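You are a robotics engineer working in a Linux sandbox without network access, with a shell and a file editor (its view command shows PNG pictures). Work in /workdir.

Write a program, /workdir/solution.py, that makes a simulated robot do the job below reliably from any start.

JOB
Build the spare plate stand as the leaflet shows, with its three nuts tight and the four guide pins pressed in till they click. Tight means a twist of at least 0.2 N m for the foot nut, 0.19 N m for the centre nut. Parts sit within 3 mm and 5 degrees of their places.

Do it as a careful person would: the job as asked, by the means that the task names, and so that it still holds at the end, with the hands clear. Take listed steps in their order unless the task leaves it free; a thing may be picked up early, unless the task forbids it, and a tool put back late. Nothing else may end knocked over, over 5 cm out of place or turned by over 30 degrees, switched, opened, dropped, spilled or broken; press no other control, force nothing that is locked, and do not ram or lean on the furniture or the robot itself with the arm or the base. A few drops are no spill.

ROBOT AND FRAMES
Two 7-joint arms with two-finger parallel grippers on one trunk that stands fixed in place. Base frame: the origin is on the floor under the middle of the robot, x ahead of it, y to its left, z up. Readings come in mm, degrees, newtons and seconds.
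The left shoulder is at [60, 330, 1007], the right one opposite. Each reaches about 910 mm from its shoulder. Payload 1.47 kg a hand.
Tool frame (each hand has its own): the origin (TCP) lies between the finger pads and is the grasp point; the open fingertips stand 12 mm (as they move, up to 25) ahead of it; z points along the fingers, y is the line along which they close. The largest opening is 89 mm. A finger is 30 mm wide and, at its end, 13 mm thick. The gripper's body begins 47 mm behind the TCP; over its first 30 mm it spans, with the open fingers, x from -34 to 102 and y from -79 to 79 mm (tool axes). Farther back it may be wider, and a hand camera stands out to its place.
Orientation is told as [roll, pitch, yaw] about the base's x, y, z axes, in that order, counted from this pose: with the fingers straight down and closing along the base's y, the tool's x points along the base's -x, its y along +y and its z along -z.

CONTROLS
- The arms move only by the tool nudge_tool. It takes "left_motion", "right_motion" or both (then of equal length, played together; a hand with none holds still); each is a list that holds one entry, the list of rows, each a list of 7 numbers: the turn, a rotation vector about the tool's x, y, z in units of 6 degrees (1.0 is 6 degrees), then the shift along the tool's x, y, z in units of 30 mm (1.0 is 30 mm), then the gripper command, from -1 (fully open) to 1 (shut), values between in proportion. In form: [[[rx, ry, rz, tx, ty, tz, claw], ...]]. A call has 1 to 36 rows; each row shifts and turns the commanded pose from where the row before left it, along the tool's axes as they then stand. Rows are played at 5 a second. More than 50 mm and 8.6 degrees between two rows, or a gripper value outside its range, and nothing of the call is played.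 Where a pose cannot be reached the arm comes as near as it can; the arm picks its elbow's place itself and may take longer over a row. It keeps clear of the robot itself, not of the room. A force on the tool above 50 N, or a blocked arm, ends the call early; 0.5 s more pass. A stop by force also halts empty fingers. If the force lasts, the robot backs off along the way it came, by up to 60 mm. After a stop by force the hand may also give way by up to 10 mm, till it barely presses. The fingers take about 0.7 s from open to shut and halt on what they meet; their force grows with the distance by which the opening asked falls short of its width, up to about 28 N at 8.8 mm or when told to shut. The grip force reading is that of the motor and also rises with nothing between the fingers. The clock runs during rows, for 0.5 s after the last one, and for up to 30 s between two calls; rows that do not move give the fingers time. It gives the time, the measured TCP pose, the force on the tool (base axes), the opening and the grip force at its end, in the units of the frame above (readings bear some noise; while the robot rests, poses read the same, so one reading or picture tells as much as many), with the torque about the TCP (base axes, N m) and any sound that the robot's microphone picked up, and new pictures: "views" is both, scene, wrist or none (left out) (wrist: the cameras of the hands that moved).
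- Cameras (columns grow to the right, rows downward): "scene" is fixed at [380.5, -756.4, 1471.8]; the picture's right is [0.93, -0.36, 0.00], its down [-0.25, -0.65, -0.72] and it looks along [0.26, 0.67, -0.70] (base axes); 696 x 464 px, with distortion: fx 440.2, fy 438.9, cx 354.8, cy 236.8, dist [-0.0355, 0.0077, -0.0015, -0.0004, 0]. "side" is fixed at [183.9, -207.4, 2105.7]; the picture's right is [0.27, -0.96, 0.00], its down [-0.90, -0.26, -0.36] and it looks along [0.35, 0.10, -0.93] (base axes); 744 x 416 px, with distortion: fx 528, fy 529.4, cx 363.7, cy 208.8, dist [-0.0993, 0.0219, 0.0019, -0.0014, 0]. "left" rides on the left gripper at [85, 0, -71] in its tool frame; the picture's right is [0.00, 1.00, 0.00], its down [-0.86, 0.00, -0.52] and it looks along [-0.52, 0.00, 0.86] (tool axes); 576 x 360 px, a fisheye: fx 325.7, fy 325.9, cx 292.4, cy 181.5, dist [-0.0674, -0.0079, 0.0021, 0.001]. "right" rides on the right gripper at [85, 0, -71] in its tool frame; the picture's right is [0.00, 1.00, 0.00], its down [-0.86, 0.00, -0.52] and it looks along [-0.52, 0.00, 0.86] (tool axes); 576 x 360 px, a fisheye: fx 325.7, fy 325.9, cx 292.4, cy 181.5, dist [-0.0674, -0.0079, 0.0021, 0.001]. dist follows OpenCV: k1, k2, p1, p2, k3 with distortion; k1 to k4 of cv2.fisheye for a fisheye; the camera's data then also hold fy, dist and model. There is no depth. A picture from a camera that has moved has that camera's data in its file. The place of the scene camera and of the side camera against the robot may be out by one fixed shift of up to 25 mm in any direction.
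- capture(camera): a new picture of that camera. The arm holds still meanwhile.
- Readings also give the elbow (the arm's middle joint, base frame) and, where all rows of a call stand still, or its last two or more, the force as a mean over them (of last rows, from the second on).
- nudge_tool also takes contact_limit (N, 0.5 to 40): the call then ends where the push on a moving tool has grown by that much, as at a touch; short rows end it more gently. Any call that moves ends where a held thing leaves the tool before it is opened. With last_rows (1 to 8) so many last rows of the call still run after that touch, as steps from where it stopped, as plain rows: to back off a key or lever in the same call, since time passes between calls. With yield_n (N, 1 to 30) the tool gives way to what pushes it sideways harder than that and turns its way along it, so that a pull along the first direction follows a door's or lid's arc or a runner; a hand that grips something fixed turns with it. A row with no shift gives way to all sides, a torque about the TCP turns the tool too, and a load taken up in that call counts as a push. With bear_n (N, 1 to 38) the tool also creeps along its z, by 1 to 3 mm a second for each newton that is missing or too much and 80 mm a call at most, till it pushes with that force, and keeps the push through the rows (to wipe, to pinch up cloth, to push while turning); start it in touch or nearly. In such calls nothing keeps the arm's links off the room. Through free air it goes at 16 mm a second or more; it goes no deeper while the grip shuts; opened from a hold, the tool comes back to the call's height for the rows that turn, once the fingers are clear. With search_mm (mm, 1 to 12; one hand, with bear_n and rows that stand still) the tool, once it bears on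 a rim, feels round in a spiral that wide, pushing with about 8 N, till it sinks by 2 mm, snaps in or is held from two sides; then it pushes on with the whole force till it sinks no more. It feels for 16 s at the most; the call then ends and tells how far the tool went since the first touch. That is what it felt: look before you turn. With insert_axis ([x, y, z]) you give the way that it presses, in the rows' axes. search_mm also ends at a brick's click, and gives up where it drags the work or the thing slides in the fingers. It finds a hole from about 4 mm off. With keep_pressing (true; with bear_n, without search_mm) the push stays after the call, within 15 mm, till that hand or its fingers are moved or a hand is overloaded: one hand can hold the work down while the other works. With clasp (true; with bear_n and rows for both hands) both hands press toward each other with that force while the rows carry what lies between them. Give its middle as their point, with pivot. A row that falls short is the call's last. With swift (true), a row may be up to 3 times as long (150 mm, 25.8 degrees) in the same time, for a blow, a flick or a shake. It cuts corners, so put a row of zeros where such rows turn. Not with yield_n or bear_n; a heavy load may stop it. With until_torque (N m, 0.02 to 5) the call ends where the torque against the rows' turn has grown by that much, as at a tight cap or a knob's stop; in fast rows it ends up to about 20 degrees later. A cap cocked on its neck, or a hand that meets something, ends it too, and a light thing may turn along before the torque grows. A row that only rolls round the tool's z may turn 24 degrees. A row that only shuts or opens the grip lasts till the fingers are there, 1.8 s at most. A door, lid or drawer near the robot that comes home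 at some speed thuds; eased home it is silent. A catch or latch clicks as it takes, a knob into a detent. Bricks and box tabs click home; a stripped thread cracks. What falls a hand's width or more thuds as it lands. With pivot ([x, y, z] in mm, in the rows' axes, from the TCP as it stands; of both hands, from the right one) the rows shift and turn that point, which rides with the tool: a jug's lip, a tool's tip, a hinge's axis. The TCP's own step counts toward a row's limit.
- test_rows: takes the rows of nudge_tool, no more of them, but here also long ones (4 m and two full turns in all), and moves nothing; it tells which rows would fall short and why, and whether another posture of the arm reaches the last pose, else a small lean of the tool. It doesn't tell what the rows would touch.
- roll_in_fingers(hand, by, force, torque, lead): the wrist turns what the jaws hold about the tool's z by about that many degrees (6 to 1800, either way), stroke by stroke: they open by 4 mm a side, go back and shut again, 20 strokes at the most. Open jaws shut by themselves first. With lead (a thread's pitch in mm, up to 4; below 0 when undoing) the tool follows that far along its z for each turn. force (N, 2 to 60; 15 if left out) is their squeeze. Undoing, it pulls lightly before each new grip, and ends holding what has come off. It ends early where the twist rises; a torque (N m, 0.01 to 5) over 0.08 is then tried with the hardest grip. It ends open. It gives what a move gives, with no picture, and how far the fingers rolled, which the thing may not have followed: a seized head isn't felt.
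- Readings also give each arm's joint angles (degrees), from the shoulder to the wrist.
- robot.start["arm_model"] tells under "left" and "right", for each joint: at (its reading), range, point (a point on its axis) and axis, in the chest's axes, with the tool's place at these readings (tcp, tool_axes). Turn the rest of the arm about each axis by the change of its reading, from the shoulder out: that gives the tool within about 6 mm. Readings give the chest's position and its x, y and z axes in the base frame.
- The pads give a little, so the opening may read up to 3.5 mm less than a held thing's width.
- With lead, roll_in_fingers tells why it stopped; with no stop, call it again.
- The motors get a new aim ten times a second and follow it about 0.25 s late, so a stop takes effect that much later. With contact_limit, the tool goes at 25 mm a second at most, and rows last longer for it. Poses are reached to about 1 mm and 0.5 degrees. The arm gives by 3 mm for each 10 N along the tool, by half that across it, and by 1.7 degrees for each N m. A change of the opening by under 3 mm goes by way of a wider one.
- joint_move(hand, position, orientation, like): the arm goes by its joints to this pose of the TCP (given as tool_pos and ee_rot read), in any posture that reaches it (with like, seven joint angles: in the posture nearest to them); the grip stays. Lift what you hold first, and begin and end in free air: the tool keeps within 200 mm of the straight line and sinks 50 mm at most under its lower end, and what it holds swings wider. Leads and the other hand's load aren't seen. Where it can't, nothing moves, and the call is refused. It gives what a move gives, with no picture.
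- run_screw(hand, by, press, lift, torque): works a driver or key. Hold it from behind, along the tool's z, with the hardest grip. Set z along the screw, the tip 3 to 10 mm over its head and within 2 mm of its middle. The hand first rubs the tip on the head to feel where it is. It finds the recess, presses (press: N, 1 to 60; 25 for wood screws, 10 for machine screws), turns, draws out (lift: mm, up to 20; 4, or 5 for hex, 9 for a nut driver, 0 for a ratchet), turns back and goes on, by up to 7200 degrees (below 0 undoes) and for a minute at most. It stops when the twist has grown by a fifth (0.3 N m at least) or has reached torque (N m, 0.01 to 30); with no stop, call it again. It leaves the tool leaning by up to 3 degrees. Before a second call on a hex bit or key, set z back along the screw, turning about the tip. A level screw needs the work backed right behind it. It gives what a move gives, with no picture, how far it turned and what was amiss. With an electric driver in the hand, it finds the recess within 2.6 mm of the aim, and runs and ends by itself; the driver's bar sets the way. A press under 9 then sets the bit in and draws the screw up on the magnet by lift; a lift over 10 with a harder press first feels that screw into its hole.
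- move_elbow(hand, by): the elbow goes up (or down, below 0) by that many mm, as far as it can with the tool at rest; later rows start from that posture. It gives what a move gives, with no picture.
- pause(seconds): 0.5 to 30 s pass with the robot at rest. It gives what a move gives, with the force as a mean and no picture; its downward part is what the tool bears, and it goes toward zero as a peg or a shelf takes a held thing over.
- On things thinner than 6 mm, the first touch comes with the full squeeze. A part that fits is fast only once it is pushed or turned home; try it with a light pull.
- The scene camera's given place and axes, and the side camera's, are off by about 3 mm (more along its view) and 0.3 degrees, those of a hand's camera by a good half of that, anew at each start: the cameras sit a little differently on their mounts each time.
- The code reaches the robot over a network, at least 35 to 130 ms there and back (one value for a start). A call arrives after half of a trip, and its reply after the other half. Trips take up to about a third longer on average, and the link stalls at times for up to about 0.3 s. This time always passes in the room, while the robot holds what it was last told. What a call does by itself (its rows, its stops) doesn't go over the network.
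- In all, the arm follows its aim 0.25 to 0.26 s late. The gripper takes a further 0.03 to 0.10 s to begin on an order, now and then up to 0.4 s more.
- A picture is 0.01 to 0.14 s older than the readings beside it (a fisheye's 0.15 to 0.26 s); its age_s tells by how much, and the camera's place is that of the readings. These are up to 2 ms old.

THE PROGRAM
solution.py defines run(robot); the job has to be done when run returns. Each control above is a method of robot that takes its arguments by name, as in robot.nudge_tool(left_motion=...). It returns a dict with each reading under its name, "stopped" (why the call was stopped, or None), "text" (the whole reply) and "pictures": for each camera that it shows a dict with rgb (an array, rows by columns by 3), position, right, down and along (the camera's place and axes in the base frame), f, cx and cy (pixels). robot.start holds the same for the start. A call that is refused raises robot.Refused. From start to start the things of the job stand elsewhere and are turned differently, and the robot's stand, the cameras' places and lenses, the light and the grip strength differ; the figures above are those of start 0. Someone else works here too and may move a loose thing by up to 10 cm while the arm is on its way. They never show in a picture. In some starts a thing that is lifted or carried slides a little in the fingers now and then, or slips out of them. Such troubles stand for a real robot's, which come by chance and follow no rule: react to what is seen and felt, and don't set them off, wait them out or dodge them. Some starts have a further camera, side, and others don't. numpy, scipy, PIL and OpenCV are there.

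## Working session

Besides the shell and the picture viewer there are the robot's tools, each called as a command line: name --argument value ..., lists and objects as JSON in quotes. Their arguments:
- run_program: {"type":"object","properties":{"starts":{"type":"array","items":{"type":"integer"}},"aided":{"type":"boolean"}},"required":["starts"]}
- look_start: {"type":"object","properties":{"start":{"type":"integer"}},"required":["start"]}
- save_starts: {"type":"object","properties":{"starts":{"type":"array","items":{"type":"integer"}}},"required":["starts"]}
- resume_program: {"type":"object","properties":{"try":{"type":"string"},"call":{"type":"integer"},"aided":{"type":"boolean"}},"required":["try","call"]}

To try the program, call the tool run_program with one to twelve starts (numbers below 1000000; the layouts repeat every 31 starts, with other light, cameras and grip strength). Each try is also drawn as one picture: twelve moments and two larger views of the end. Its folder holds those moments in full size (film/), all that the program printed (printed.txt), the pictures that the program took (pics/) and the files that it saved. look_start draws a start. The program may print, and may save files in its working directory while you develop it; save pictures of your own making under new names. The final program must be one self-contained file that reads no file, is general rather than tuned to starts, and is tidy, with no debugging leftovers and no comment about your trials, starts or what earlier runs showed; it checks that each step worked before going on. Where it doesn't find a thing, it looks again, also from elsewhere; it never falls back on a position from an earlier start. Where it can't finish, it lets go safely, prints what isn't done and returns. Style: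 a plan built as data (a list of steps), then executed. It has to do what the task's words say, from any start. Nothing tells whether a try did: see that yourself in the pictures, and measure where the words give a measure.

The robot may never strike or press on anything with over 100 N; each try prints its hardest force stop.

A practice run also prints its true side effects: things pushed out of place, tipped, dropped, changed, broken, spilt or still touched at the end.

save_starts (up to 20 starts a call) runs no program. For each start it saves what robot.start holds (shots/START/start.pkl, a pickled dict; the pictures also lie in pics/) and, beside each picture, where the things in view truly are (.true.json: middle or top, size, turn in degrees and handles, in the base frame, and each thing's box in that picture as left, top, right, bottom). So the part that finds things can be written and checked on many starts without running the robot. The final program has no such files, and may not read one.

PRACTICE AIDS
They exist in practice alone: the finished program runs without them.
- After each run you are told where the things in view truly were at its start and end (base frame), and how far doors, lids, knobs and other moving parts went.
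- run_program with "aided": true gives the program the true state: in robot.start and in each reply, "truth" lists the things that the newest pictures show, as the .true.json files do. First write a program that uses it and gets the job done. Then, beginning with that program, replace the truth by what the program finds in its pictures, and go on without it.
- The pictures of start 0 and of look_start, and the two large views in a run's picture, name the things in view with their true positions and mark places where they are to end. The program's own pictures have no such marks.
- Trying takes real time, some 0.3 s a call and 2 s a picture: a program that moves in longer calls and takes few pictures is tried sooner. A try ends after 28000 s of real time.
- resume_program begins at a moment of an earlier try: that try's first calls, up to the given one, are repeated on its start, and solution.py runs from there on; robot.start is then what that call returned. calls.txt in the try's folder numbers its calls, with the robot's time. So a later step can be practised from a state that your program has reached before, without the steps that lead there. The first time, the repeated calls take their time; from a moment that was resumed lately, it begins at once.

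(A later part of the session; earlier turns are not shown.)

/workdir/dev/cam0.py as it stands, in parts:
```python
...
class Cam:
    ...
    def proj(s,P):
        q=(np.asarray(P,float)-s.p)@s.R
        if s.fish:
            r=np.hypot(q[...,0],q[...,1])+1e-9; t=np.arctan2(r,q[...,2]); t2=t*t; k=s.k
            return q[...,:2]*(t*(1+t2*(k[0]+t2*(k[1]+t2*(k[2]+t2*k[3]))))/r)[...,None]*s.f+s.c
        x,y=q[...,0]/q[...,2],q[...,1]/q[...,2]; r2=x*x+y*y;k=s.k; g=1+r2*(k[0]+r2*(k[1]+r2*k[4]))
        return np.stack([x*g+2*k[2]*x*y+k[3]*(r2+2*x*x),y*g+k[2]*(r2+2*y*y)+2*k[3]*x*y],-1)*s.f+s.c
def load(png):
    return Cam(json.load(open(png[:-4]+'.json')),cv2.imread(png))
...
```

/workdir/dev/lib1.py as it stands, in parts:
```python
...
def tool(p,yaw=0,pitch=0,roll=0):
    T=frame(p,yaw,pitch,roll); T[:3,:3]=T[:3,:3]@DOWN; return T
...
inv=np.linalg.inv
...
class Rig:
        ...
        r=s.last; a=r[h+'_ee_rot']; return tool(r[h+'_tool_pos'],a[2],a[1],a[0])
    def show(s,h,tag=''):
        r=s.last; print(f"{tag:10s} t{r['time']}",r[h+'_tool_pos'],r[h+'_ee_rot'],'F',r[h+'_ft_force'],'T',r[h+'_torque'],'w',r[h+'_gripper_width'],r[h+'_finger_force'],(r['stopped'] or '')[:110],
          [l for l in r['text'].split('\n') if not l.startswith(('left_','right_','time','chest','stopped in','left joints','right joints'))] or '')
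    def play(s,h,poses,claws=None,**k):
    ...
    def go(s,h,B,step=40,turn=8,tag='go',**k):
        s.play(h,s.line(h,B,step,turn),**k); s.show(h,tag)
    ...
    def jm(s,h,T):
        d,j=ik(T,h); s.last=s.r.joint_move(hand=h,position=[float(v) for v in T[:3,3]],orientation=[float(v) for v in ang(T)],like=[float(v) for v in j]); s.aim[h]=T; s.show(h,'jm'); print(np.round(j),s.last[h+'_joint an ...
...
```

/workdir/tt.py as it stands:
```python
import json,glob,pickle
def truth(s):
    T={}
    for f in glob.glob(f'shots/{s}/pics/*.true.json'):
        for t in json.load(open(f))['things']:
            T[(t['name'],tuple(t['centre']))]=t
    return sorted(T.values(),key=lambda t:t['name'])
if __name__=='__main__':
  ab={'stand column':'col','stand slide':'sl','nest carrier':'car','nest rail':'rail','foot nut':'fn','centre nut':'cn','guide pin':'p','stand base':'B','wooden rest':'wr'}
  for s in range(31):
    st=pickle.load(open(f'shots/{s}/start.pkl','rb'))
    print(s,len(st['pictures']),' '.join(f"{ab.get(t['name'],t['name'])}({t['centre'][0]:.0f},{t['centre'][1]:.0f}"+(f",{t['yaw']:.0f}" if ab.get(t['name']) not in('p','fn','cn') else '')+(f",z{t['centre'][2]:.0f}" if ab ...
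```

View /tmp/a.png

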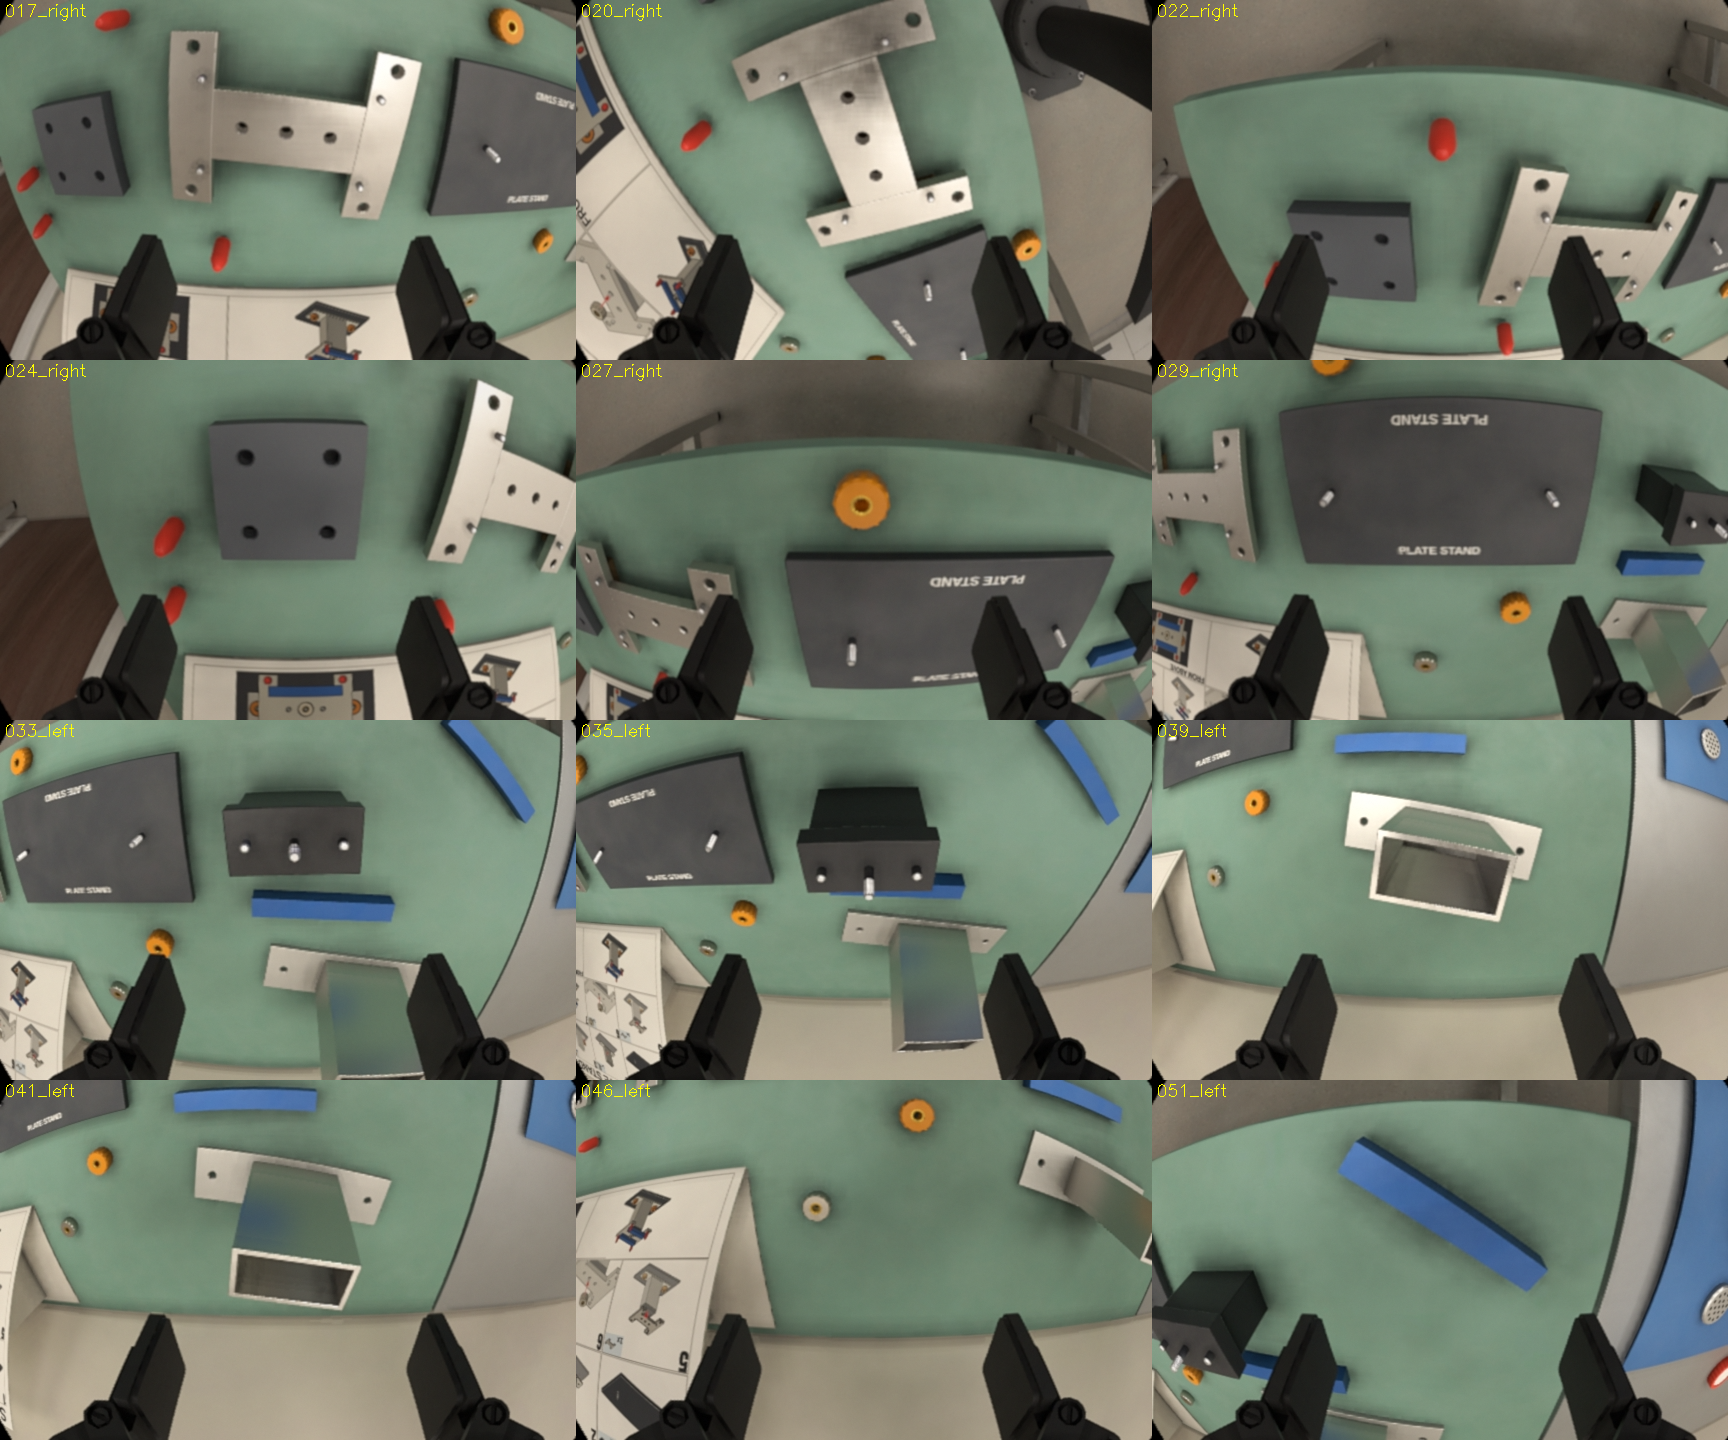

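```bash
cd /workdir; cat > /tmp/c1.py <<'E'
import sys; sys.path.insert(0,'dev'); sys.path.insert(0,'.')
import pickle,cv2,numpy as np
from cam0 import Cam
from tt import truth
from collections import defaultdict
S=defaultdict(list); tabs=[]
def views():
    for s in (0,4,11,28):
        out,tr=pickle.load(open(f'runs/010_start{s}/data.pkl','rb'))
        for o in out: yield s,o[2],tr
    for s in range(31):
        st=pickle.load(open(f'shots/{s}/start.pkl','rb'))
        for h in('left','right'): yield s,st['pictures'][h],truth(s)
off={'stand column':[(88,15,6),(-88,15,6)],'stand slide':[(14,12,68),(-14,-12,68)],'nest carrier':[(14,12,10),(62,10,10),(-62,10,10)],'nest rail':[(20,0,16)],'foot nut':[(9,0,16),(-9,0,16)],'centre nut':[(9,0,13),(-9,0,13)],'guide pin':[(0,0,30)],'stand base':[(0,20,13),(90,30,13)]}
for s,p,tr in views():
    c=Cam(p); im=p['rgb'].astype(float)
    l=np.log(im+4); g=(l[...,1]-l[...,0]>0.12)&(l[...,1]-l[...,2]>0.02)&(im[...,1]>50)
    if g.mean()<0.05: continue
    t=np.median(im[g],0); tabs.append(t)
    lt=np.log(t+4); d=l[g]-lt
    S['table'].extend(d[::500])
    for th in tr:
        for o in off.get(th['name'],[]):
            a=np.radians(th['yaw']); P=np.array([th['centre'][0]+o[0]*np.cos(a)-o[1]*np.sin(a),th['centre'][1]+o[0]*np.sin(a)+o[1]*np.cos(a),th['foot_top_z'][0]+o[2]])
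            if th['tilt']: continue
            u,v=c.proj(P)
            if 20<u<556 and 10<v<225 and (P-c.p)@c.R[:,2]>0: S[th['name']].append(l[int(round(v)),int(round(u))]-lt)
tabs=np.array(tabs); print(len(tabs),np.percentile(tabs,[0,5,50,95,100],axis=0).T, np.percentile(np.log(tabs[:,1]/tabs[:,0]),[0,5,50,95,100]),np.percentile(np.log(tabs[:,1]/tabs[:,2]),[0,5,50,95,100]))
np.set_printoptions(precision=2,suppress=True,linewidth=150)
for k,v in S.items():
    v=np.array(v); print(f'{k:14s}',len(v),'L',np.percentile(v[:,1],[3,10,50,90,97]),'R-G',np.percentile(v[:,0]-v[:,1],[3,10,50,90,97]),'B-G',np.percentile(v[:,2]-v[:,1],[3,10,50,90,97]))
E
python3 /tmp/c1.py
```

```text
120 [[ 65.    86.   113.   137.05 177.  ]
 [105.   110.85 139.   165.15 213.  ]
 [ 91.    94.   119.   143.05 188.  ]] [0.12568822 0.14356426 0.20245341 0.26092194 0.56181118] [0.0636257  0.07694465 0.14401743 0.19260864 0.20544397]
table          16470 L [-0.43 -0.23  0.    0.11  0.15] R-G [-0.02 -0.01  0.    0.02  0.05] B-G [-0.02 -0.01  0.    0.02  0.03]
stand column   90 L [-0.7  -0.26  0.16  0.38  0.51] R-G [0.02 0.06 0.23 0.25 0.26] B-G [-0.03  0.    0.07  0.09  0.11]
nest rail      101 L [-0.37 -0.34 -0.22 -0.08 -0.03] R-G [-0.29 -0.27 -0.22 -0.17 -0.15] B-G [0.51 0.53 0.56 0.6  0.61]
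foot nut       255 L [-0.21 -0.08  0.03  0.16  0.29] R-G [0.31 0.43 0.59 0.65 0.67] B-G [-1.12 -1.05 -0.73 -0.35 -0.21]
centre nut     116 L [-0.28 -0.18  0.23  0.56  0.61] R-G [0.11 0.17 0.23 0.3  0.33] B-G [-0.14 -0.05  0.03  0.08  0.15]
guide pin      163 L [-1.11 -1.07 -0.91 -0.65 -0.47] R-G [1.04 1.14 1.34 1.43 1.45] B-G [-0.15 -0.13 -0.08 -0.03 -0.  ]
stand base     185 L [-0.64 -0.61 -0.48 -0.33 -0.3 ] R-G [0.17 0.18 0.2  0.21 0.22] B-G [0.12 0.13 0.14 0.16 0.16]
stand slide    89 L [-0.87 -0.84 -0.62 -0.47 -0.13] R-G [0.2  0.2  0.22 0.24 0.24] B-G [0.1  0.1  0.12 0.14 0.15]
nest carrier   122 L [-0.23 -0.13  0.02  0.4   0.56] R-G [0.18 0.22 0.25 0.26 0.27] B-G [0.04 0.04 0.06 0.09 0.13]
```

```bash
cd /workdir; cat > dev/src/a_geometry.py <<'E'
"""Builds the spare plate stand from the leaflet.

The hand cameras find the parts and keep a model of the table up to date, a
planner picks a hand, a grasp and a clear path for each part, and the steps of
PLAN are carried out in order, each checked before the next one begins.
Lengths are in mm, angles in degrees, poses are 4 x 4 matrices in the base frame.
"""
import itertools
import math
from dataclasses import dataclass, field

import cv2
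import numpy as np
from numpy.linalg import inv, norm
from scipy.spatial.transform import Rotation

HANDS = ("left", "right")
TABLE = 740.0


class Trouble(Exception):
    """Something did not go as planned."""


# ---------------------------------------------------------------- geometry

def frame(place=(0, 0, 0), yaw=0.0, pitch=0.0, roll=0.0):
    (cy, sy), (cp, sp), (cr, sr) = ((math.cos(a), math.sin(a)) for a in map(math.radians, (yaw, pitch, roll)))
    return np.array([[cy * cp, cy * sp * sr - sy * cr, cy * sp * cr + sy * sr, place[0]],
                     [sy * cp, sy * sp * sr + cy * cr, sy * sp * cr - cy * sr, place[1]],
                     [-sp, cp * sr, cp * cr, place[2]],
                     [0.0, 0.0, 0.0, 1.0]])


def twist(amounts):
    """The small motion given by three shifts and three turns about x, y and z."""
    return frame(amounts[:3], *amounts[:2:-1])


def apply(pose, points):
    return np.asarray(points, float) @ pose[:3, :3].T + pose[:3, 3]


def shifted(pose, by):
    return frame(by) @ pose


def raised(pose, by):
    return shifted(pose, (0, 0, by))


def turned(pose, centre, angle):
    """The pose after a turn about the vertical through a point."""
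    return frame(centre, angle) @ frame(-np.asarray(centre)) @ pose


def heading(vector):
    return math.degrees(math.atan2(vector[1], vector[0]))


def wrap(angle):
    return (angle + 180) % 360 - 180


def turn_between(a, b):
    return math.degrees(math.acos(np.clip((np.trace(a[:3, :3].T @ b[:3, :3]) - 1) / 2, -1, 1)))


class Solids:
    """A union of boxes and cylinders, each with its own frame and half sizes."""

    def __init__(self, poses=(), halves=(), rounds=()):
        self.poses = np.reshape(poses, (-1, 4, 4)).astype(float)
        self.halves = np.reshape(halves, (-1, 3)).astype(float)
        self.rounds = np.array(rounds, bool)

    def __add__(self, other):
        return Solids(np.concatenate([self.poses, other.poses]), np.concatenate([self.halves, other.halves]),
                      np.concatenate([self.rounds, other.rounds]))

    def __iter__(self):
        return (Solids(*one) for one in zip(self.poses, self.halves, self.rounds[:, None]))

    def at(self, pose):
        return Solids(pose @ self.poses, self.halves, self.rounds)

    def local(self, points):
        return (np.asarray(points, float)[None] - self.poses[:, None, :3, 3]) @ self.poses[:, :3, :3]

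    def distances(self, points):
        """The signed distance of every point from every solid."""
        local = self.local(points)
        out = np.abs(local) - self.halves[:, None]
        radial = np.hypot(local[self.rounds, :, 0], local[self.rounds, :, 1]) - self.halves[self.rounds, :1]
        out[self.rounds, :, 0], out[self.rounds, :, 1] = radial, -np.inf
        return norm(np.maximum(out, 0), axis=2) + np.minimum(out.max(axis=2), 0)

    def distance(self, points):
        return self.distances(points).min(axis=0, initial=np.inf)

    def near(self, point, radius):
        keep = self.distances([point])[:, 0] < radius
        return Solids(self.poses[keep], self.halves[keep], self.rounds[keep])

    def hides(self, eye, points):
        """For each point, whether a solid lies between it and the eye."""
        start = self.local([eye])
        ray = self.local(points) - start + 1e-9
        one, two = (-self.halves[:, None] - start) / ray, (self.halves[:, None] - start) / ray
        enter, leave = np.minimum(one, two), np.maximum(one, two)
        start, ray = start[self.rounds, :, :2], ray[self.rounds, :, :2]
        square = (ray * ray).sum(axis=2)
        middle = -(ray * start).sum(axis=2) / square
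        spread = np.sqrt(np.maximum(middle ** 2 - ((start * start).sum(axis=2) - self.halves[self.rounds, :1] ** 2) / square, 0))
        enter[self.rounds, :, 0], leave[self.rounds, :, 0] = middle - spread, middle + spread
        enter, leave = enter.max(axis=2), leave.min(axis=2)
        return ((enter < leave) & (enter < 1) & (leave > 0)).any(axis=0)

    def skin(self, step):
        """Points spread over the surface."""
        found = [np.zeros((0, 3))]
        for pose, half, is_round in zip(self.poses, self.halves, self.rounds):
            grid = np.stack(np.meshgrid(*(np.linspace(-1, 1, int(2 * h / step) + 2) for h in half)), -1).reshape(-1, 3)
            grid = grid[np.abs(grid).max(axis=1) == 1]
            if is_round:
                grid[:, :2] *= (np.abs(grid[:, :2]).max(axis=1) / (norm(grid[:, :2], axis=1) + 1e-9))[:, None]
            found.append(apply(pose, grid * half))
        return np.concatenate(found)

    def rims(self, step):
        """Points along all edges, as rows of: place, normal of one face, normal of the other."""
        found = [np.zeros((0, 3, 3))]
        for pose, half, is_round in zip(self.poses, self.halves, self.rounds):
            axes, rows = np.eye(3), []
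            if is_round:
                for angle in np.linspace(0, math.tau, max(12, int(math.tau * half[0] / step)), endpoint=False):
                    out = np.array([math.cos(angle), math.sin(angle), 0])
                    rows += [(half * (out + end), out, end) for end in (axes[2], -axes[2])]
            else:
                for axis, one, two in itertools.product(range(3), (1, -1), (1, -1)):
                    count = max(1, int(2 * half[axis] / step))
                    normals = one * axes[axis - 1], two * axes[axis - 2]
                    rows += [(half * (sum(normals) + along * axes[axis]), *normals)
                             for along in (2 * np.arange(count) + 1) / count - 1]
            rows = np.array(rows) @ pose[:3, :3].T
            rows[:, 0] += pose[:3, 3]
            found.append(rows)
        return np.concatenate(found)


def block(xs, ys, zs):
    low, high = np.sort(np.array([xs, ys, zs], float), axis=1).T
    return Solids(frame((low + high) / 2), (high - low) / 2, [False])


def slab(length, width, zs, places=((0, 0),)):
    return union(block((x - length / 2, x + length / 2), (y - width / 2, y + width / 2), zs) for x, y in places)


def rod(diameter, zs, places=((0, 0),)):
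    boxes = slab(diameter, diameter, zs, places)
    return Solids(boxes.poses, boxes.halves, ~boxes.rounds)


def union(solids):
    return sum(solids, Solids())


def pair(x):
    return [(x, 0), (-x, 0)]


def corners(x, y):
    return [(x, y), (x, -y), (-x, y), (-x, -y)]
E
cat > dev/src/b_parts.py <<'E'


# ---------------------------------------------------------------- the things on the table

@dataclass(eq=False)
class Kind:
    """A type of thing. Its frame lies in the middle of its underside, with x along its length."""
    name: str
    colours: tuple
    solids: Solids
    holes: Solids = field(default_factory=Solids)
    is_round: bool = False
    count: int = 1

    def __post_init__(self):
        self.skin = self.solids.skin(6)
        self.height = self.skin[:, 2].max()
        self.radius = norm(self.skin[:, :2], axis=1).max()
        step = np.clip(self.radius / 20, 1.5, 8)
        rims = self.solids.rims(step)
        filled = sum(self.solids.distance(rims[:, 0] + 0.2 * (a * rims[:, 1] + b * rims[:, 2])) < 0
                     for a, b in corners(1, 1))
        mouths = self.holes.rims(step)
        mouths = mouths[self.solids.distance(mouths[:, 0] + 0.2 * mouths[:, 2]) > 0]
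        self.edges = np.concatenate([rims[filled == 1], mouths])


BASE = Kind("base", ("dark",), slab(230, 130, (0, 13)) + rod(6, (13, 34), pair(78)))
COLUMN = Kind("column", ("metal",), slab(190, 56, (0, 6)) + slab(80, 42, (6, 136)),
              rod(8.5, (0, 6), pair(78)) + slab(74, 36, (3, 136)))
SLIDE = Kind("slide", ("dark",), slab(73, 35, (0, 55)) + slab(81, 43, (55, 68))
             + rod(6, (68, 91)) + rod(6, (68, 78), pair(28)))
CARRIER = Kind("carrier", ("metal",), slab(94, 48, (0, 10)) + slab(30, 120, (0, 10), pair(62))
               + rod(5, (10, 17), corners(54, 31.5)), rod(8.5, (0, 10), [(0, 0)] + pair(28)) + rod(9.5, (0, 10), corners(62, 50)))
RAIL = Kind("rail", ("blue",), slab(122, 18, (0, 16)), count=2)
FOOT_NUT = Kind("foot nut", ("orange", "wood"), rod(28, (0, 16)), is_round=True, count=2)
CENTRE_NUT = Kind("centre nut", ("metal", "wood"), rod(26, (0, 13)), is_round=True)
PIN = Kind("guide pin", ("red",), rod(9, (0, 10)) + rod(14, (10, 31)) + rod(8, (31, 39)), is_round=True, count=4)
HOLDER = Kind("parts holder", ("dark",), slab(84, 84, (0, 17)))
REST = Kind("wooden rest", ("wood", "orange"), slab(102, 10, (0, 12)) + slab(10, 76, (0, 12), pair(56)))
LEAFLET = Kind("leaflet", ("metal", "dark", "blue", "red", "orange", "wood"),
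               union(slab(420, 1, (0, 282)).at(frame((0, 96 * side, 0), roll=20 * side)) for side in (1, -1)))


@dataclass(eq=False)
class Thing:
    kind: Kind
    pose: np.ndarray
    loose: bool = True

    @property
    def place(self):
        return self.pose[:3, 3]

    @property
    def solids(self):
        return self.kind.solids.at(self.pose)
E
cat > dev/src/c_vision.py <<'E'


# ---------------------------------------------------------------- pictures

# Log colour against the table's: red over green, blue over green, brightness.
PALETTE = (("table", 0.0, 0.0, -0.1), ("table", 0.02, 0.0, -0.7), ("metal", 0.23, 0.06, 0.1), ("dark", 0.2, 0.13, -0.65),
           ("blue", -0.2, 0.5, -0.3), ("red", 1.2, -0.1, -0.9), ("orange", 0.62, -0.8, 0.0), ("wood", 0.47, -0.25, 0.0))
UNKNOWN = len(PALETTE)


class View:
    """One picture of a hand camera, with the solids of the hand that may stand in its way."""

    def __init__(self, picture, fingers, mount):
        axes = np.array([picture["right"], picture["down"], picture["along"]], float).T
        self.given = frame(picture["position"])
        self.given[:3, :3] = Rotation.from_matrix(axes).as_matrix()
        self.focal, self.middle = np.array([picture["f"], picture["fy"]]), np.array([picture["cx"], picture["cy"]])
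        self.lens = np.append(np.array(picture["dist"])[::-1], 1)
        self.fingers, self.mount = fingers, mount
        self.image = np.sqrt(np.asarray(picture["rgb"], np.float32) + 4)
        self.size = np.array(self.image.shape[1::-1])
        self.labels = self.classify(picture["rgb"])
        self.blank(self.labels, fingers)

    @property
    def pose(self):
        return self.given @ self.mount

    @staticmethod
    def classify(rgb):
        red, green, blue = cv2.split(np.log(cv2.GaussianBlur(np.asarray(rgb, np.float32), (0, 0), 0.7) + 4))
        colour = np.stack([red - green, blue - green, green], -1)
        table = (np.abs(colour[..., 0] + 0.22) < 0.11) & (np.abs(colour[..., 1] + 0.14) < 0.12) & (green > 4)
        colour -= np.median(colour[table], axis=0) if table.sum() > 500 else (-0.2, -0.14, 4.9)
        return np.argmin([norm((colour - entry[1:]) * (1, 1, 0.25), axis=-1) for entry in PALETTE], axis=0).astype(np.uint8)

    def project(self, points):
        pose = self.pose
        seen = (points - pose[:3, 3]) @ pose[:3, :3]
        radius = np.hypot(seen[..., 0], seen[..., 1]) + 1e-9
        angle = np.minimum(np.arctan2(radius, seen[..., 2]), 1.4)
        return seen[..., :2] * (angle * np.polyval(self.lens, angle ** 2) / radius)[..., None] * self.focal + self.middle

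    def holds(self, pixels, border=4):
        return ((pixels > border) & (pixels < self.size - 1 - border)).all(axis=-1) & (norm(pixels - self.middle, axis=-1) < 310)

    def blank(self, labels, solids):
        """Marks the pixels that these solids cover as unknown."""
        covered = np.zeros_like(labels)
        for solid in solids:
            cv2.fillConvexPoly(covered, cv2.convexHull(np.round(self.project(solid.rims(15)[:, 0])).astype(np.int32)), 1)
        labels[cv2.dilate(covered, np.ones((5, 5), np.uint8)) > 0] = UNKNOWN

    def sample(self, pixels):
        return cv2.remap(self.image, pixels.astype(np.float32), None, cv2.INTER_CUBIC, borderMode=cv2.BORDER_REPLICATE)

    def find_edges(self, pixels, normals, reach):
        """For each pixel, the offset along its normal to the nearest clear edge, and that edge's contrast."""
        offsets = np.arange(-reach - 1.5, reach + 1.6, 0.5)
        line = pixels[:, None] + offsets[:, None] * normals[:, None]
        sideways = normals[:, None, ::-1] * (1, -1)
        profile = sum(self.sample(line + side * sideways) for side in (-1, 0, 1)) / 3
        slope = norm(profile[:, 4:] - profile[:, :-4], axis=2)
        before, here, after = slope[:, :-2], slope[:, 1:-1], slope[:, 2:]
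        peaks = np.where((here >= before) & (here > after), here, 0)
        best = np.argmax(np.minimum(peaks, 2.5) * np.exp(-(offsets[3:-3] / reach) ** 2), axis=1)
        before, here, after, contrast = (a[np.arange(len(best)), best] for a in (before, here, after, peaks))
        return offsets[3:-3][best] + np.clip(0.25 * (after - before) / (2 * here - before - after + 1e-6), -0.5, 0.5), contrast


def outline(kind, pose, view, others):
    """The points of a thing's edges that a view shows, and their directions, in the thing's frame."""
    eye = apply(inv(pose), view.pose[:3, 3])
    places, one, two = kind.edges.transpose(1, 0, 2)
    rows = [(places, np.cross(one, two), one + two)]
    for solid in kind.solids:
        centre, (radius, _, half) = solid.poses[0, :3, 3], solid.halves[0]
        distance = norm((eye - centre)[:2])
        if solid.rounds[0] and distance > 2 * radius:
            for side in (1, -1):
                out = frame(yaw=heading(eye - centre) + side * math.degrees(math.acos(radius / distance)))[:3, 0]
                line = centre + radius * out + np.arange(1 - half, half, 2)[:, None] * (0, 0, 1)
                rows.append((line, np.tile((0, 0, 1), (len(line), 1)), np.tile(out, (len(line), 1))))
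    places, directions, outward = (np.concatenate(column) for column in zip(*rows))
    keep = view.holds(view.project(apply(pose, places)))
    keep &= ~(kind.solids.at(pose) + others + view.fingers).hides(view.pose[:3, 3], apply(pose, places + 0.3 * outward))
    return places[keep], directions[keep]


def align(kind, views, others, place, freedom, reaches):
    """Finds the amounts for which the thing's edges, set out by place(amounts), meet those in the views.

    Returns the amounts and the share of the expected edge points that the views confirm.
    """
    freedom = np.array(freedom, float)
    amounts, support = np.zeros(len(freedom)), 0.0
    for reach in reaches:
        pose, sightings = place(amounts), []
        for view in views:
            points, directions = outline(kind, pose, view, others)
            if len(points):
                pixels = view.project(apply(pose, points))
                normals = (view.project(apply(pose, points + directions)) - pixels)[:, ::-1] * (1, -1)
                normals /= norm(normals, axis=1, keepdims=True) + 1e-9
                offsets, contrast = view.find_edges(pixels, normals, reach)
                sightings.append((view, points, normals, (pixels * normals).sum(axis=1) + offsets, contrast))
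        if sum(len(s[1]) for s in sightings) < 12:
            return amounts, 0.0
        contrast = np.concatenate([s[4] for s in sightings])

        def errors(trial):
            pose = place(trial)
            return np.concatenate([(view.project(apply(pose, points)) * normals).sum(axis=1) - edge
                                   for view, points, normals, edge, _ in sightings])

        error = errors(amounts)
        slopes = np.array([(errors(amounts + step) - error) * 100 for step in np.diag(freedom) / 100]).T
        change = np.zeros(len(freedom))
        for _ in range(6):
            weight = np.clip(contrast - 0.2, 0, 1) / (1 + ((error + slopes @ change) / (0.3 * reach)) ** 2)
            change = -np.linalg.solve(slopes.T @ (weight[:, None] * slopes) + 4 * np.eye(len(freedom)),
                                      slopes.T @ (weight * error) + 4 * amounts / (freedom + 1e-9))
        amounts = amounts + change * freedom
        support = np.mean((np.abs(error + slopes @ change) < 1.2) & (contrast > 0.35))
    return amounts, support


def refine(kind, pose, views, others, freedom, reaches=(8, 5, 3, 2, 2), pivot=None):
    """Fits a thing's pose to the views. Freedom is how far it may shift and turn in the pivot's frame."""
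    pivot = frame(pose[:3, 3], heading(pose[:3, 0])) if pivot is None else pivot
    inside = inv(pivot) @ pose

    def place(amounts):
        return pivot @ twist(amounts) @ inside

    amounts, support = align(kind, views, others, place, freedom, reaches)
    return place(amounts), support


def calibrate(pose, views, others):
    """Finds how a camera really sits on its hand from its views of the base. Returns that and the base's pose."""
    def place(amounts):
        for view in views:
            view.mount = twist(amounts[3:])
        return pose @ frame((amounts[0], amounts[1], 0), amounts[2])

    amounts, support = align(BASE, views, others, place, (10, 10, 3, 2, 2, 2, 0.2, 0.2, 0.2), (6, 4, 3, 2, 2))
    return twist(amounts[3:]), place(amounts), support


class Chart:
    """What the views show over a region of the table, on level planes, with known things left out."""
    CELL = 2.0

    def __init__(self, views, xs, ys):
        self.views, self.labels = views, [view.labels.copy() for view in views]
        self.grid = np.stack(np.meshgrid(np.arange(*xs, self.CELL), np.arange(*ys, self.CELL), [0.0]), -1)[:, :, 0]
        self.pixels = {}

    def leave_out(self, solids):
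        for view, labels in zip(self.views, self.labels):
            view.blank(labels, solids)

    def level(self, height):
        """The label that each view gives to each cell of a plane."""
        if height not in self.pixels:
            pixels = [view.project(self.grid + (0, 0, TABLE + height)) for view in self.views]
            self.pixels[height] = [np.where(view.holds(p, 0)[..., None], p, -9).astype(np.float32)
                                   for view, p in zip(self.views, pixels)]
        return np.array([cv2.remap(labels, pixels, None, cv2.INTER_NEAREST, borderValue=UNKNOWN)
                         for labels, pixels in zip(self.labels, self.pixels[height])])

    def share(self, height, colours):
        """For each cell, the share of the views with one of the colours there, and whether any view shows it."""
        labels = self.level(height)
        known = (labels != UNKNOWN).sum(axis=0)
        wanted = np.array([entry[0] in colours for entry in PALETTE] + [False])[labels].sum(axis=0)
        return (wanted / np.maximum(known, 1)).astype(np.float32), known > 0

    def candidates(self, kind, posture, count=4):
        """The poses at which a thing lying in this posture best matches the colours, best first."""
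        half = int(norm(apply(posture, kind.skin)[:, :2], axis=1).max() / self.CELL) + 7
        cells = np.stack(np.meshgrid(*2 * [np.arange(-half, half + 1) * self.CELL], [0.0]), -1).reshape(-1, 3)
        solids, holes = kind.solids.at(posture), kind.holes.at(posture)
        tops = np.zeros(len(cells))
        for height in np.arange(2, apply(posture, kind.skin)[:, 2].max() + 1, 2):
            tops[solids.distance(cells + (0, 0, height - 1)) < 0] = height
        solid = holes.distance(cells + np.outer(tops - 1, (0, 0, 1))) > 0
        layers = []
        for height in np.unique(tops[tops > 0]):
            face = (tops == height).reshape(2 * half + 1, -1).astype(np.uint8)
            if face.sum() > 0.12 * (tops > 0).sum():
                ring = cv2.dilate(face, np.ones((9, 9))) > cv2.dilate((tops > 0).reshape(face.shape).astype(np.uint8), np.ones((3, 3)))
                own, known = self.share(height, kind.colours)
                table = self.share(height, ("table",))[0]
                layers.append((face * solid.reshape(face.shape), np.where(known, own, 0.45).astype(np.float32), 1.0))
                layers.append((ring, np.where(known, np.minimum(2 * table, 1), 0.5).astype(np.float32), 0.7))
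        upright = kind.is_round and abs(posture[2, 2]) > 0.9
        yaws = [0.0] if upright else np.arange(0, 180 if abs(posture[2, 0]) < 0.5 > (not abs(posture[2, 2]) > 0.9) else 360, min(12, 300 / half * 0.6))
        best, best_yaw = np.zeros(self.grid.shape[:2], np.float32), np.zeros(self.grid.shape[:2])
        for yaw in yaws:
            turn, score = cv2.getRotationMatrix2D((half, half), -float(yaw), 1), 0
            for mask, values, weight in layers:
                mask = cv2.warpAffine(mask.astype(np.float32), turn, mask.shape)
                score = score + weight * cv2.filter2D(values, -1, mask / mask.sum(), borderType=cv2.BORDER_CONSTANT)
            score = score / sum(layer[2] for layer in layers)
            best_yaw[score > best], best = yaw, np.maximum(best, score)
        found = []
        for _ in range(count):
            cell = np.unravel_index(best.argmax(), best.shape)
            found.append((best[cell], frame(self.grid[cell] + (0, 0, TABLE), best_yaw[cell]) @ posture))
            best[norm(self.grid - self.grid[cell], axis=-1) < max(0.6 * half * self.CELL, 14)] = 0
        return found
E
cat > dev/load.py <<'E'
import glob,types,sys,os
def source(upto='z'):
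    return ''.join(open(f).read() for f in sorted(glob.glob('/workdir/dev/src/*.py')) if os.path.basename(f)[0]<=upto)
def load(upto='z'):
    open('/tmp/sol_dev.py','w').write(source(upto))
    sys.path.insert(0,'/tmp'); import importlib; sys.dont_write_bytecode=True
    return importlib.import_module('sol_dev')
E
cat > /tmp/t1.py <<'E'
import sys; sys.path.insert(0,'/workdir/dev')
from load import load; load('c')
from sol_dev import *
import pickle,time
np.set_printoptions(precision=2,suppress=True,linewidth=170)
def fingers(w): return union(block((-16,16),(s*w/2,s*(w/2+15)),(-25,15))+block((-16,16),(s*w/2,s*(w/2+32)),(-50,-15)) for s in(1,-1))
names={'stand base':BASE,'stand column':COLUMN,'stand slide':SLIDE,'nest carrier':CARRIER,'nest rail':RAIL,'foot nut':FOOT_NUT,'centre nut':CENTRE_NUT,'guide pin':PIN,'parts holder':HOLDER,'wooden rest':REST,'leaflet':LEAFLET}
for s in (0,4,11,28):
    out,tr=pickle.load(open(f'/workdir/runs/010_start{s}/data.pkl','rb'))
    V=[(tag,h,View(p,fingers(w).at(T),np.eye(4))) for tag,h,p,T,w in out]
    b=[t for t in tr if t['name']=='stand base'][0]; B=frame(b['centre'][:2]+[740],b['yaw'])
    for h in HANDS:
        vs=[v for t,hh,v in V if hh==h and t=='cal']
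        t0=time.time(); m,P,sup=calibrate(B,vs,Solids())
        print(s,h,'mount',m[:3,3],Rotation.from_matrix(m[:3,:3]).as_rotvec(degrees=True),'base',P[:3,3]-B[:3,3],round(heading(P[:3,0]),2),round(sup,2),round(time.time()-t0,2))
        for t,hh,v in V:
            if hh==h:
                v.mount=m; Q,sup=refine(BASE,B,[v],Solids(),(10,10,0,0,0,3)); print('    ',t,Q[:2,3]-B[:2,3],round(heading(Q[:3,0])+90,2),round(sup,2),end=';')
        print()
E
python3 /tmp/t1.py
```

```text
0 left mount [1.19 2.22 2.23] [-0.11  0.05  0.  ] base [-0.2  1.   0. ] -89.76 0.91 0.1
     high [1.68 1.91] 0.31 0.99;     low [1.26 1.43] 0.19 0.9;     low [-0.26  0.05] 0.27 0.95;     low [-0.56  0.98] 0.38 0.98;     low [0.01 0.41] 0.1 0.97;     cal [-0.08  1.  ] 0.2 0.9;     cal [-0.28  0.91] 0.2 0.93;     cal [-0.25  1.19] 0.31 0.91;
0 right mount [ 0.58  0.83 -0.22] [-0.06  0.   -0.01] base [-0.04  0.29  0.  ] -90.02 0.92 0.09
     high [0.19 1.15] 0.06 0.99;     low [ 0.33 -1.05] -0.07 0.86;     low [-0.25  0.77] 0.07 0.98;     low [-1.54 -0.36] 0.3 0.84;     cal [-0.14  0.19] -0.07 0.94;     cal [0.05 0.16] 0.04 0.93;     cal [-0.01  0.59] -0.04 0.87;
4 left mount [1.06 1.06 2.15] [-0.03  0.09  0.01] base [0.23 0.83 0.  ] -90.02 0.94 0.09
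     high [-0.46  1.34] -0.04 0.97;     low [0.15 2.35] -0.11 0.95;     low [-1.08 -0.3 ] 0.02 0.97;     low [-0.61  1.87] 0.11 0.99;     low [0.07 1.17] 0.01 0.97;     cal [0.32 0.83] 0.01 0.95;     cal [0.17 0.74] -0.08 0.96;     cal [0.18 1.1 ] -0.0 0.88;
4 right mount [1.33 1.16 0.15] [-0.03  0.01 -0.01] base [-0.47  0.96  0.  ] -90.06 0.92 0.08
     high [-0.74  2.42] 0.0 0.98;     low [-0.77  1.13] -0.17 0.96;     low [-0.92  1.86] -0.01 0.96;     low [-1.52  2.9 ] 0.12 0.91;     cal [-0.51  0.46] -0.09 0.95;     cal [-0.34  1.47] 0.01 0.9;     cal [-0.55  1.43] -0.11 0.9;
11 left mount [0.97 1.41 1.88] [-0.03  0.07  0.  ] base [ 0.26 -0.65  0.  ] -89.87 0.91 0.1
     high [-0.11 -2.71] 0.29 0.96;     low [ 0.18 -2.15] 0.1 0.9;     low [-0.79 -2.36] 0.03 0.93;     low [-0.78 -1.2 ] 0.19 0.98;     low [ 0.71 -0.72] 0.16 0.93;     cal [ 0.61 -0.53] 0.09 0.94;     cal [ 0.14 -0.95] 0.06 0.97;     cal [0.03 0.03] 0.19 0.9;
11 right mount [ 0.65  1.44 -0.34] [-0.1  -0.04 -0.02] base [ 0.88 -0.38  0.  ] -90.0 0.94 0.1
     high [-1.54 -2.03] -1.28 0.95;     low [ 0.38 -1.52] -0.11 0.92;     low [-0.12  0.61] 0.16 0.99;     low [-1.47  1.  ] 0.24 0.83;     cal [ 0.86 -0.63] -0.05 0.94;     cal [ 0.97 -0.34] 0.06 0.91;     cal [ 0.85 -0.14] -0.0 0.97;
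28 left mount [ 1.31 -0.76  2.45] [0.02 0.06 0.  ] base [-0.69  0.35  0.  ] -89.98 0.96 0.11
     high [ 0.02 -1.42] -0.33 0.98;     low [-0.34 -0.63] 0.12 0.89;     low [-2.03 -1.03] -0.09 0.93;     low [-1.54 -0.42] 0.02 0.99;     low [-0.18  0.42] -0.08 0.93;     cal [-0.67  0.55] 0.02 0.92;     cal [-0.65  0.27] 0.01 0.96;     cal [-0.7   0.07] 0.05 0.98;
28 right mount [0.34 2.18 3.26] [-0.1  0.  -0. ] base [ 0.16 -0.41  0.  ] -90.15 0.95 0.1
     high [-1.41 -0.24] -1.13 0.95;     low [ 0.79 -0.88] -0.16 0.84;     low [0.16 0.28] -0.06 0.9;     low [-2.21  2.05] -0.02 0.79;     cal [ 0.26 -0.42] -0.19 0.98;     cal [ 0.12 -0.35] -0.11 0.96;     cal [ 0.1  -0.54] -0.11 0.9;
```

```bash
cd /workdir; cat > /tmp/t2.py <<'E'
exec(open('/tmp/t1.py').read().split('for s in (0,4')[0])
for s in (0,4,11,28):
    out,tr=pickle.load(open(f'/workdir/runs/010_start{s}/data.pkl','rb'))
    V=[(tag,h,View(p,fingers(w).at(T),np.eye(4))) for tag,h,p,T,w in out]
    b=[t for t in tr if t['name']=='stand base'][0]; B=frame(b['centre'][:2]+[740],b['yaw'])
    for h in HANDS:
      vs=[v for t,hh,v in V if hh==h]
      f0,c0,l0=vs[0].focal.copy(),vs[0].middle.copy(),vs[0].lens.copy()
      for fr in ((10,10,3,0,5,5,5,2,2,2,0,0,0,0,0),(10,10,3,0,5,5,5,2,2,2,.03,.03,5,5,.03)):
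        def place(a):
            for v in vs:
                v.mount=twist(a[4:10]); v.focal=f0*(1+a[10:12]); v.middle=c0+a[12:14]; v.lens=l0+np.array([0,0,0,a[14],0])
            return B@frame((a[0],a[1],a[3]),a[2])
        a,sup=align(BASE,vs,Solids(),place,fr,(6,4,3,2,2,2)); P=place(a)
        print(s,h,a[:10],a[10:]*[100,100,1,1,100],round(sup,2))
        print('      ',end='')
        for v in vs:
            Q,sup=refine(BASE,P,[v],Solids(),(10,10,0,0,0,3),(2,2,2)); print(np.round(Q[:2,3]-P[:2,3],1),round(heading(Q[:3,0])-heading(P[:3,0]),2),end=';')
        print()
    print([np.round((inv(T)@v.given)[:3,3],2) for (tag,h,p,T,w),(_,_,v) in zip(out,V)][::3])
E
python3 /tmp/t2.py
```

```text
0 left [-0.92 -0.37  0.    0.    0.11  1.92  2.61 -0.15  0.22  0.25] [0. 0. 0. 0. 0.] 0.93
      [0.2 0.2] 0.07;[0.1 0.2] -0.06;[-0.9 -0.2] -0.0;[-0.2  0.6] 0.1;[-0.2 -0.5] -0.14;[0.2 0. ] -0.02;[-0. -0.] 0.01;[0.  0.1] 0.1;
0 left [-0.93 -0.36  0.    0.    1.08  1.93  2.49  0.12 -0.39  0.18] [ 0.05  0.07 -2.46 -1.56 -0.23] 0.93
      [0.2 0.7] 0.02;[0.1 0. ] -0.12;[-0.7 -0.3] -0.01;[-0.2  0.5] 0.22;[-0.1 -0.3] -0.14;[0.2 0. ] -0.01;[-0. -0.] 0.02;[-0.   0.1] 0.07;
0 right [-0.32 -0.05 -0.03  0.    1.03  0.49 -0.12 -0.11 -0.08 -0.01] [0. 0. 0. 0. 0.] 0.91
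      [0.  1.2] 0.1;[ 0.3 -1. ] -0.04;[-0.2  0.6] 0.1;[-0.2 -0.6] -0.21;[-0.1 -0.1] -0.05;[ 0.1 -0.2] 0.05;[0.1 0.3] -0.02;
0 right [-0.3  -0.02 -0.07  0.   -0.15 -0.12 -1.27  0.06  0.47  0.12] [ 0.47  0.52  1.96 -1.62 -0.96] 0.93
      [0.  0.2] 0.1;[ 0.2 -0. ] 0.08;[-0.2  0.4] 0.07;[-0.1 -0.5] -0.27;[-0.1 -0.1] -0.09;[ 0.1 -0.1] 0.02;[0.  0.4] -0.01;
[array([ 85.07,   0.05, -70.91]), array([ 84.9 ,  -0.15, -71.02]), array([ 84.83,  -0.12, -71.08]), array([ 84.92,  -0.01, -70.07]), array([ 85.17,   0.29, -70.54])]
4 left [-0.93  0.19 -0.03  0.    0.08  2.17  2.75  0.18  0.27  0.03] [0. 0. 0. 0. 0.] 0.95
      [ 0.1 -0.4] -0.02;[0. 1.] -0.12;[-0.9 -1.2] -0.01;[-0.3  0.7] 0.1;[ 0.1 -0. ] 0.04;[ 0.1 -0.2] 0.05;[ 0.  -0.1] -0.03;[-0.  -0.1] 0.05;
4 left [-0.91  0.18 -0.03  0.   -0.09  2.15 -0.33  0.21 -0.08  0.01] [ 1.02  1.03 -2.09 -0.31 -0.81] 0.95
      [-0.   0.3] -0.02;[-0.   0.4] -0.1;[-0.8 -1.2] -0.02;[-0.2  0.5] 0.15;[0.1 0.1] 0.04;[ 0.1 -0.2] 0.05;[ 0.  -0.1] -0.02;[-0.  0.] 0.03;
4 right [-1.31 -0.46 -0.07  0.    0.81  1.17 -0.03 -0.02  0.11  0.03] [0. 0. 0. 0. 0.] 0.9
      [0.  0.5] 0.02;[ 0.2 -0.8] -0.17;[-0.2  0.2] 0.02;[-0.8  1.5] 0.15;[ 0. -1.] -0.04;[ 0. -0.] 0.05;[0.  0.2] -0.07;
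4 right [-1.2  -0.53 -0.02  0.   -0.23  1.31  1.04 -0.06  0.69  0.01] [-0.24 -0.25  2.09  0.33 -0.24] 0.92
      [ 0.1 -0. ] -0.03;[ 0.1 -0.4] -0.17;[-0.2  0.2] -0.05;[-0.8  1.3] 0.13;[ 0.  -0.9] -0.05;[0.1 0.1] 0.08;[-0.   0.2] 0.0;
[array([ 85.81,   0.02, -71.13]), array([ 85.59,   0.19, -71.15]), array([ 85.69,   0.22, -70.91]), array([ 84.22,  -0.39, -70.3 ]), array([ 84.72,  -0.13, -70.06])]
11 left [ 0.57  0.09 -0.05  0.    1.81  2.29  2.31  0.14 -0.11  0.14] [0. 0. 0. 0. 0.] 0.94
      [ 0.3 -0.4] 0.04;[-0.2  0. ] 0.03;[-0.7 -0.7] -0.04;[-0.4  0.1] 0.15;[0.6 0.3] 0.06;[0.4 0.2] -0.03;[-0.1 -0.3] -0.08;[-0.1  0.4] 0.09;
11 left [ 0.47  0.12 -0.04  0.    1.98  2.14  0.39 -0.15  0.15  0.17] [ 0.69  0.68  1.59  1.43 -0.85] 0.94
      [0.3 0.2] 0.03;[-0.1 -0.1] 0.1;[-0.6 -0.5] -0.07;[-0.4  0.1] 0.1;[0.5 0.2] 0.06;[0.4 0.1] -0.02;[-0.1 -0.3] -0.1;[-0.2  0.3] 0.09;
11 right [ 0.22  0.95 -0.12  0.    1.32  0.91 -0.1  -0.2  -0.17  0.12] [0. 0. 0. 0. 0.] 0.88
      [ 0.8 -0.6] 0.45;[ 0.4 -0.6] -0.13;[-0.5  1.1] 0.14;[-0.2  1.1] -0.46;[-0.  -0.4] -0.07;[ 0.1 -0.1] 0.02;[0.  0.1] -0.04;
11 right [ 0.21  0.88 -0.06  0.   -0.53  0.33  0.29 -0.4   0.38  0.11] [-0.09  0.02  1.12  0.54 -0.6 ] 0.9
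      [ 0.9 -0.7] 0.57;[ 0.5 -0.6] -0.23;[-0.5  0.7] 0.01;[-0.1  0.7] -0.49;[ 0.  -0.5] -0.08;[ 0.1 -0. ] 0.05;[0.  0.1] 0.0;
[array([ 85.31,   0.16, -71.12]), array([ 85.29,   0.16, -71.44]), array([ 85.3 ,   0.06, -70.83]), array([ 85.42,  -0.29, -70.16]), array([ 85.36,  -0.04, -70.51])]
28 left [-0.37 -0.82 -0.18  0.    2.17 -0.79  2.88  0.04 -0.11  0.16] [0. 0. 0. 0. 0.] 0.95
      [ 0.3 -0.4] -0.27;[-0.2  0.5] 0.13;[-1.4 -0.4] -0.03;[-0.5 -0. ] 0.09;[0.4 0.5] -0.08;[0.1 0.2] -0.01;[ 0.1 -0.1] -0.01;[-0.  -0.5] 0.04;
28 left [-0.36 -0.82 -0.17  0.    2.08 -1.47  0.33 -0.28 -0.1   0.17] [ 0.76  1.   -0.01  1.11 -0.7 ] 0.95
      [ 0.1 -0. ] -0.18;[-0.1  0. ] 0.21;[-1.2 -0.4] -0.04;[-0.4  0. ] 0.08;[0.3 0.5] -0.06;[0.1 0.2] 0.0;[ 0.1 -0.1] -0.04;[-0.  -0.6] 0.02;
28 right [ 0.3   0.12 -0.06  0.    0.79  1.94  3.55 -0.15 -0.07 -0.06] [0. 0. 0. 0. 0.] 0.86
      [0.3 0.4] 0.39;[ 0.2 -0.4] -0.03;[-0.3  0.6] 0.08;[0.9 0. ] -0.59;[ 0.1 -0.1] -0.09;[-0.  0.] 0.0;[-0.  -0.2] 0.0;
28 right [ 0.35  0.11 -0.07  0.    0.28  5.71  2.66  1.14  0.46 -0.05] [ 0.44 -0.86  2.47 -2.73 -0.53] 0.88
      [-0.4 -0.6] -0.13;[ 0.1 -0.4] 0.23;[0.5 0.5] 0.3;[-1.   0.3] 0.11;[ 0.1 -0.1] -0.04;[-0.  0.] 0.0;[-0.1 -0. ] 0.08;
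[array([ 85.34,   0.01, -71.42]), array([ 85.34,  -0.19, -71.42]), array([ 84.82,  -0.5 , -71.59]), array([ 85.31,   0.24, -70.46]), array([ 85.54,   0.23, -70.05])]
```

```bash
cd /workdir; cat > dev/e7.py <<'E'
CAM=np.array([85,0,-71.])
def aimed(t,dist,yaw,pitch):
    T=tool((0,0,0),yaw,pitch); T[:3,3]=np.array(t,float)-T[:3,:3]@(CAM+dist*np.array([-0.42,0,0.907])); return T
def run(robot):
    g=Rig(robot); out=[]; truth={}
    def tr(r):
        for t in r.get('truth',[]): truth[(t['name'],tuple(t['centre']))]=t
    tr(robot.start)
    get=lambda n:[np.array(t['centre']) for t in truth.values() if t['name']==n]
    B=get('stand base')[0]
    def shot(h,T,tag,twice=False):
        ps=g.line(h,T,48,8.4); r=g.play(h,ps+[T]*2,views='wrist' if len(ps)<34 else 'none')
        if twice and h in r['pictures']: out.append((tag+'0',h,r['pictures'][h],g.pose(h),g.last[h+'_gripper_width'],T))
        r=g.play(h,[T]*8,views='wrist'); tr(r); out.append((tag,h,r['pictures'][h],g.pose(h),g.last[h+'_gripper_width'],T))
    for h,s in(('left',1),('right',-1)): g.jm(h,tool((400,450*s,1080),180))
    for h,s in(('left',1),('right',-1)):
        for yaw,d,p,dy in ((180,300,15,0),(180,220,0,60),(180+60*s,230,10,0),(180+100*s,230,20,0),(180+100*s,330,0,0),(180,230,30,-40),(180-60*s,230,0,0),(180-110*s,230,10,30),(180-110*s,350,-10,0),(180,400,25,0)):
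            shot(h,aimed((B[0],B[1]+dy*s,753),d,yaw,p),'cal',True)
        if h=='left':
            for n,z,d in (('stand slide',800,200),('stand column',860,230),('nest rail',750,220)):
                P=min(get(n),key=lambda p:p[0])
                for yaw,p in((180,20),(100,-5),(250,-5)):
                    g.go(h,shifted(g.aim[h],(0,0,max(0,960-g.aim[h][2,3])))); T=aimed((P[0],P[1],z),d+40,yaw,p); T[2,3]=max(T[2,3],915); shot(h,T,n)
            g.go(h,tool((400,450,1080),180),48)
        else:
            for n,z,d in (('nest carrier',760,210),('guide pin',760,170)):
                P=min(get(n),key=lambda p:p[0])
                for yaw,p in((180,20),(100,-5),(250,-20)):
                    T=aimed((P[0],P[1],z),d,yaw,p); T[2,3]=max(T[2,3],830); shot(h,T,n)
    pickle.dump((out,list(truth.values())),open('data.pkl','wb'))
E
cat dev/lib1.py dev/e7.py | sed "s/def show(s,h,tag=''):/def show(s,h,tag=''):\n        return/" > solution.py
```

```text
(no output)
```

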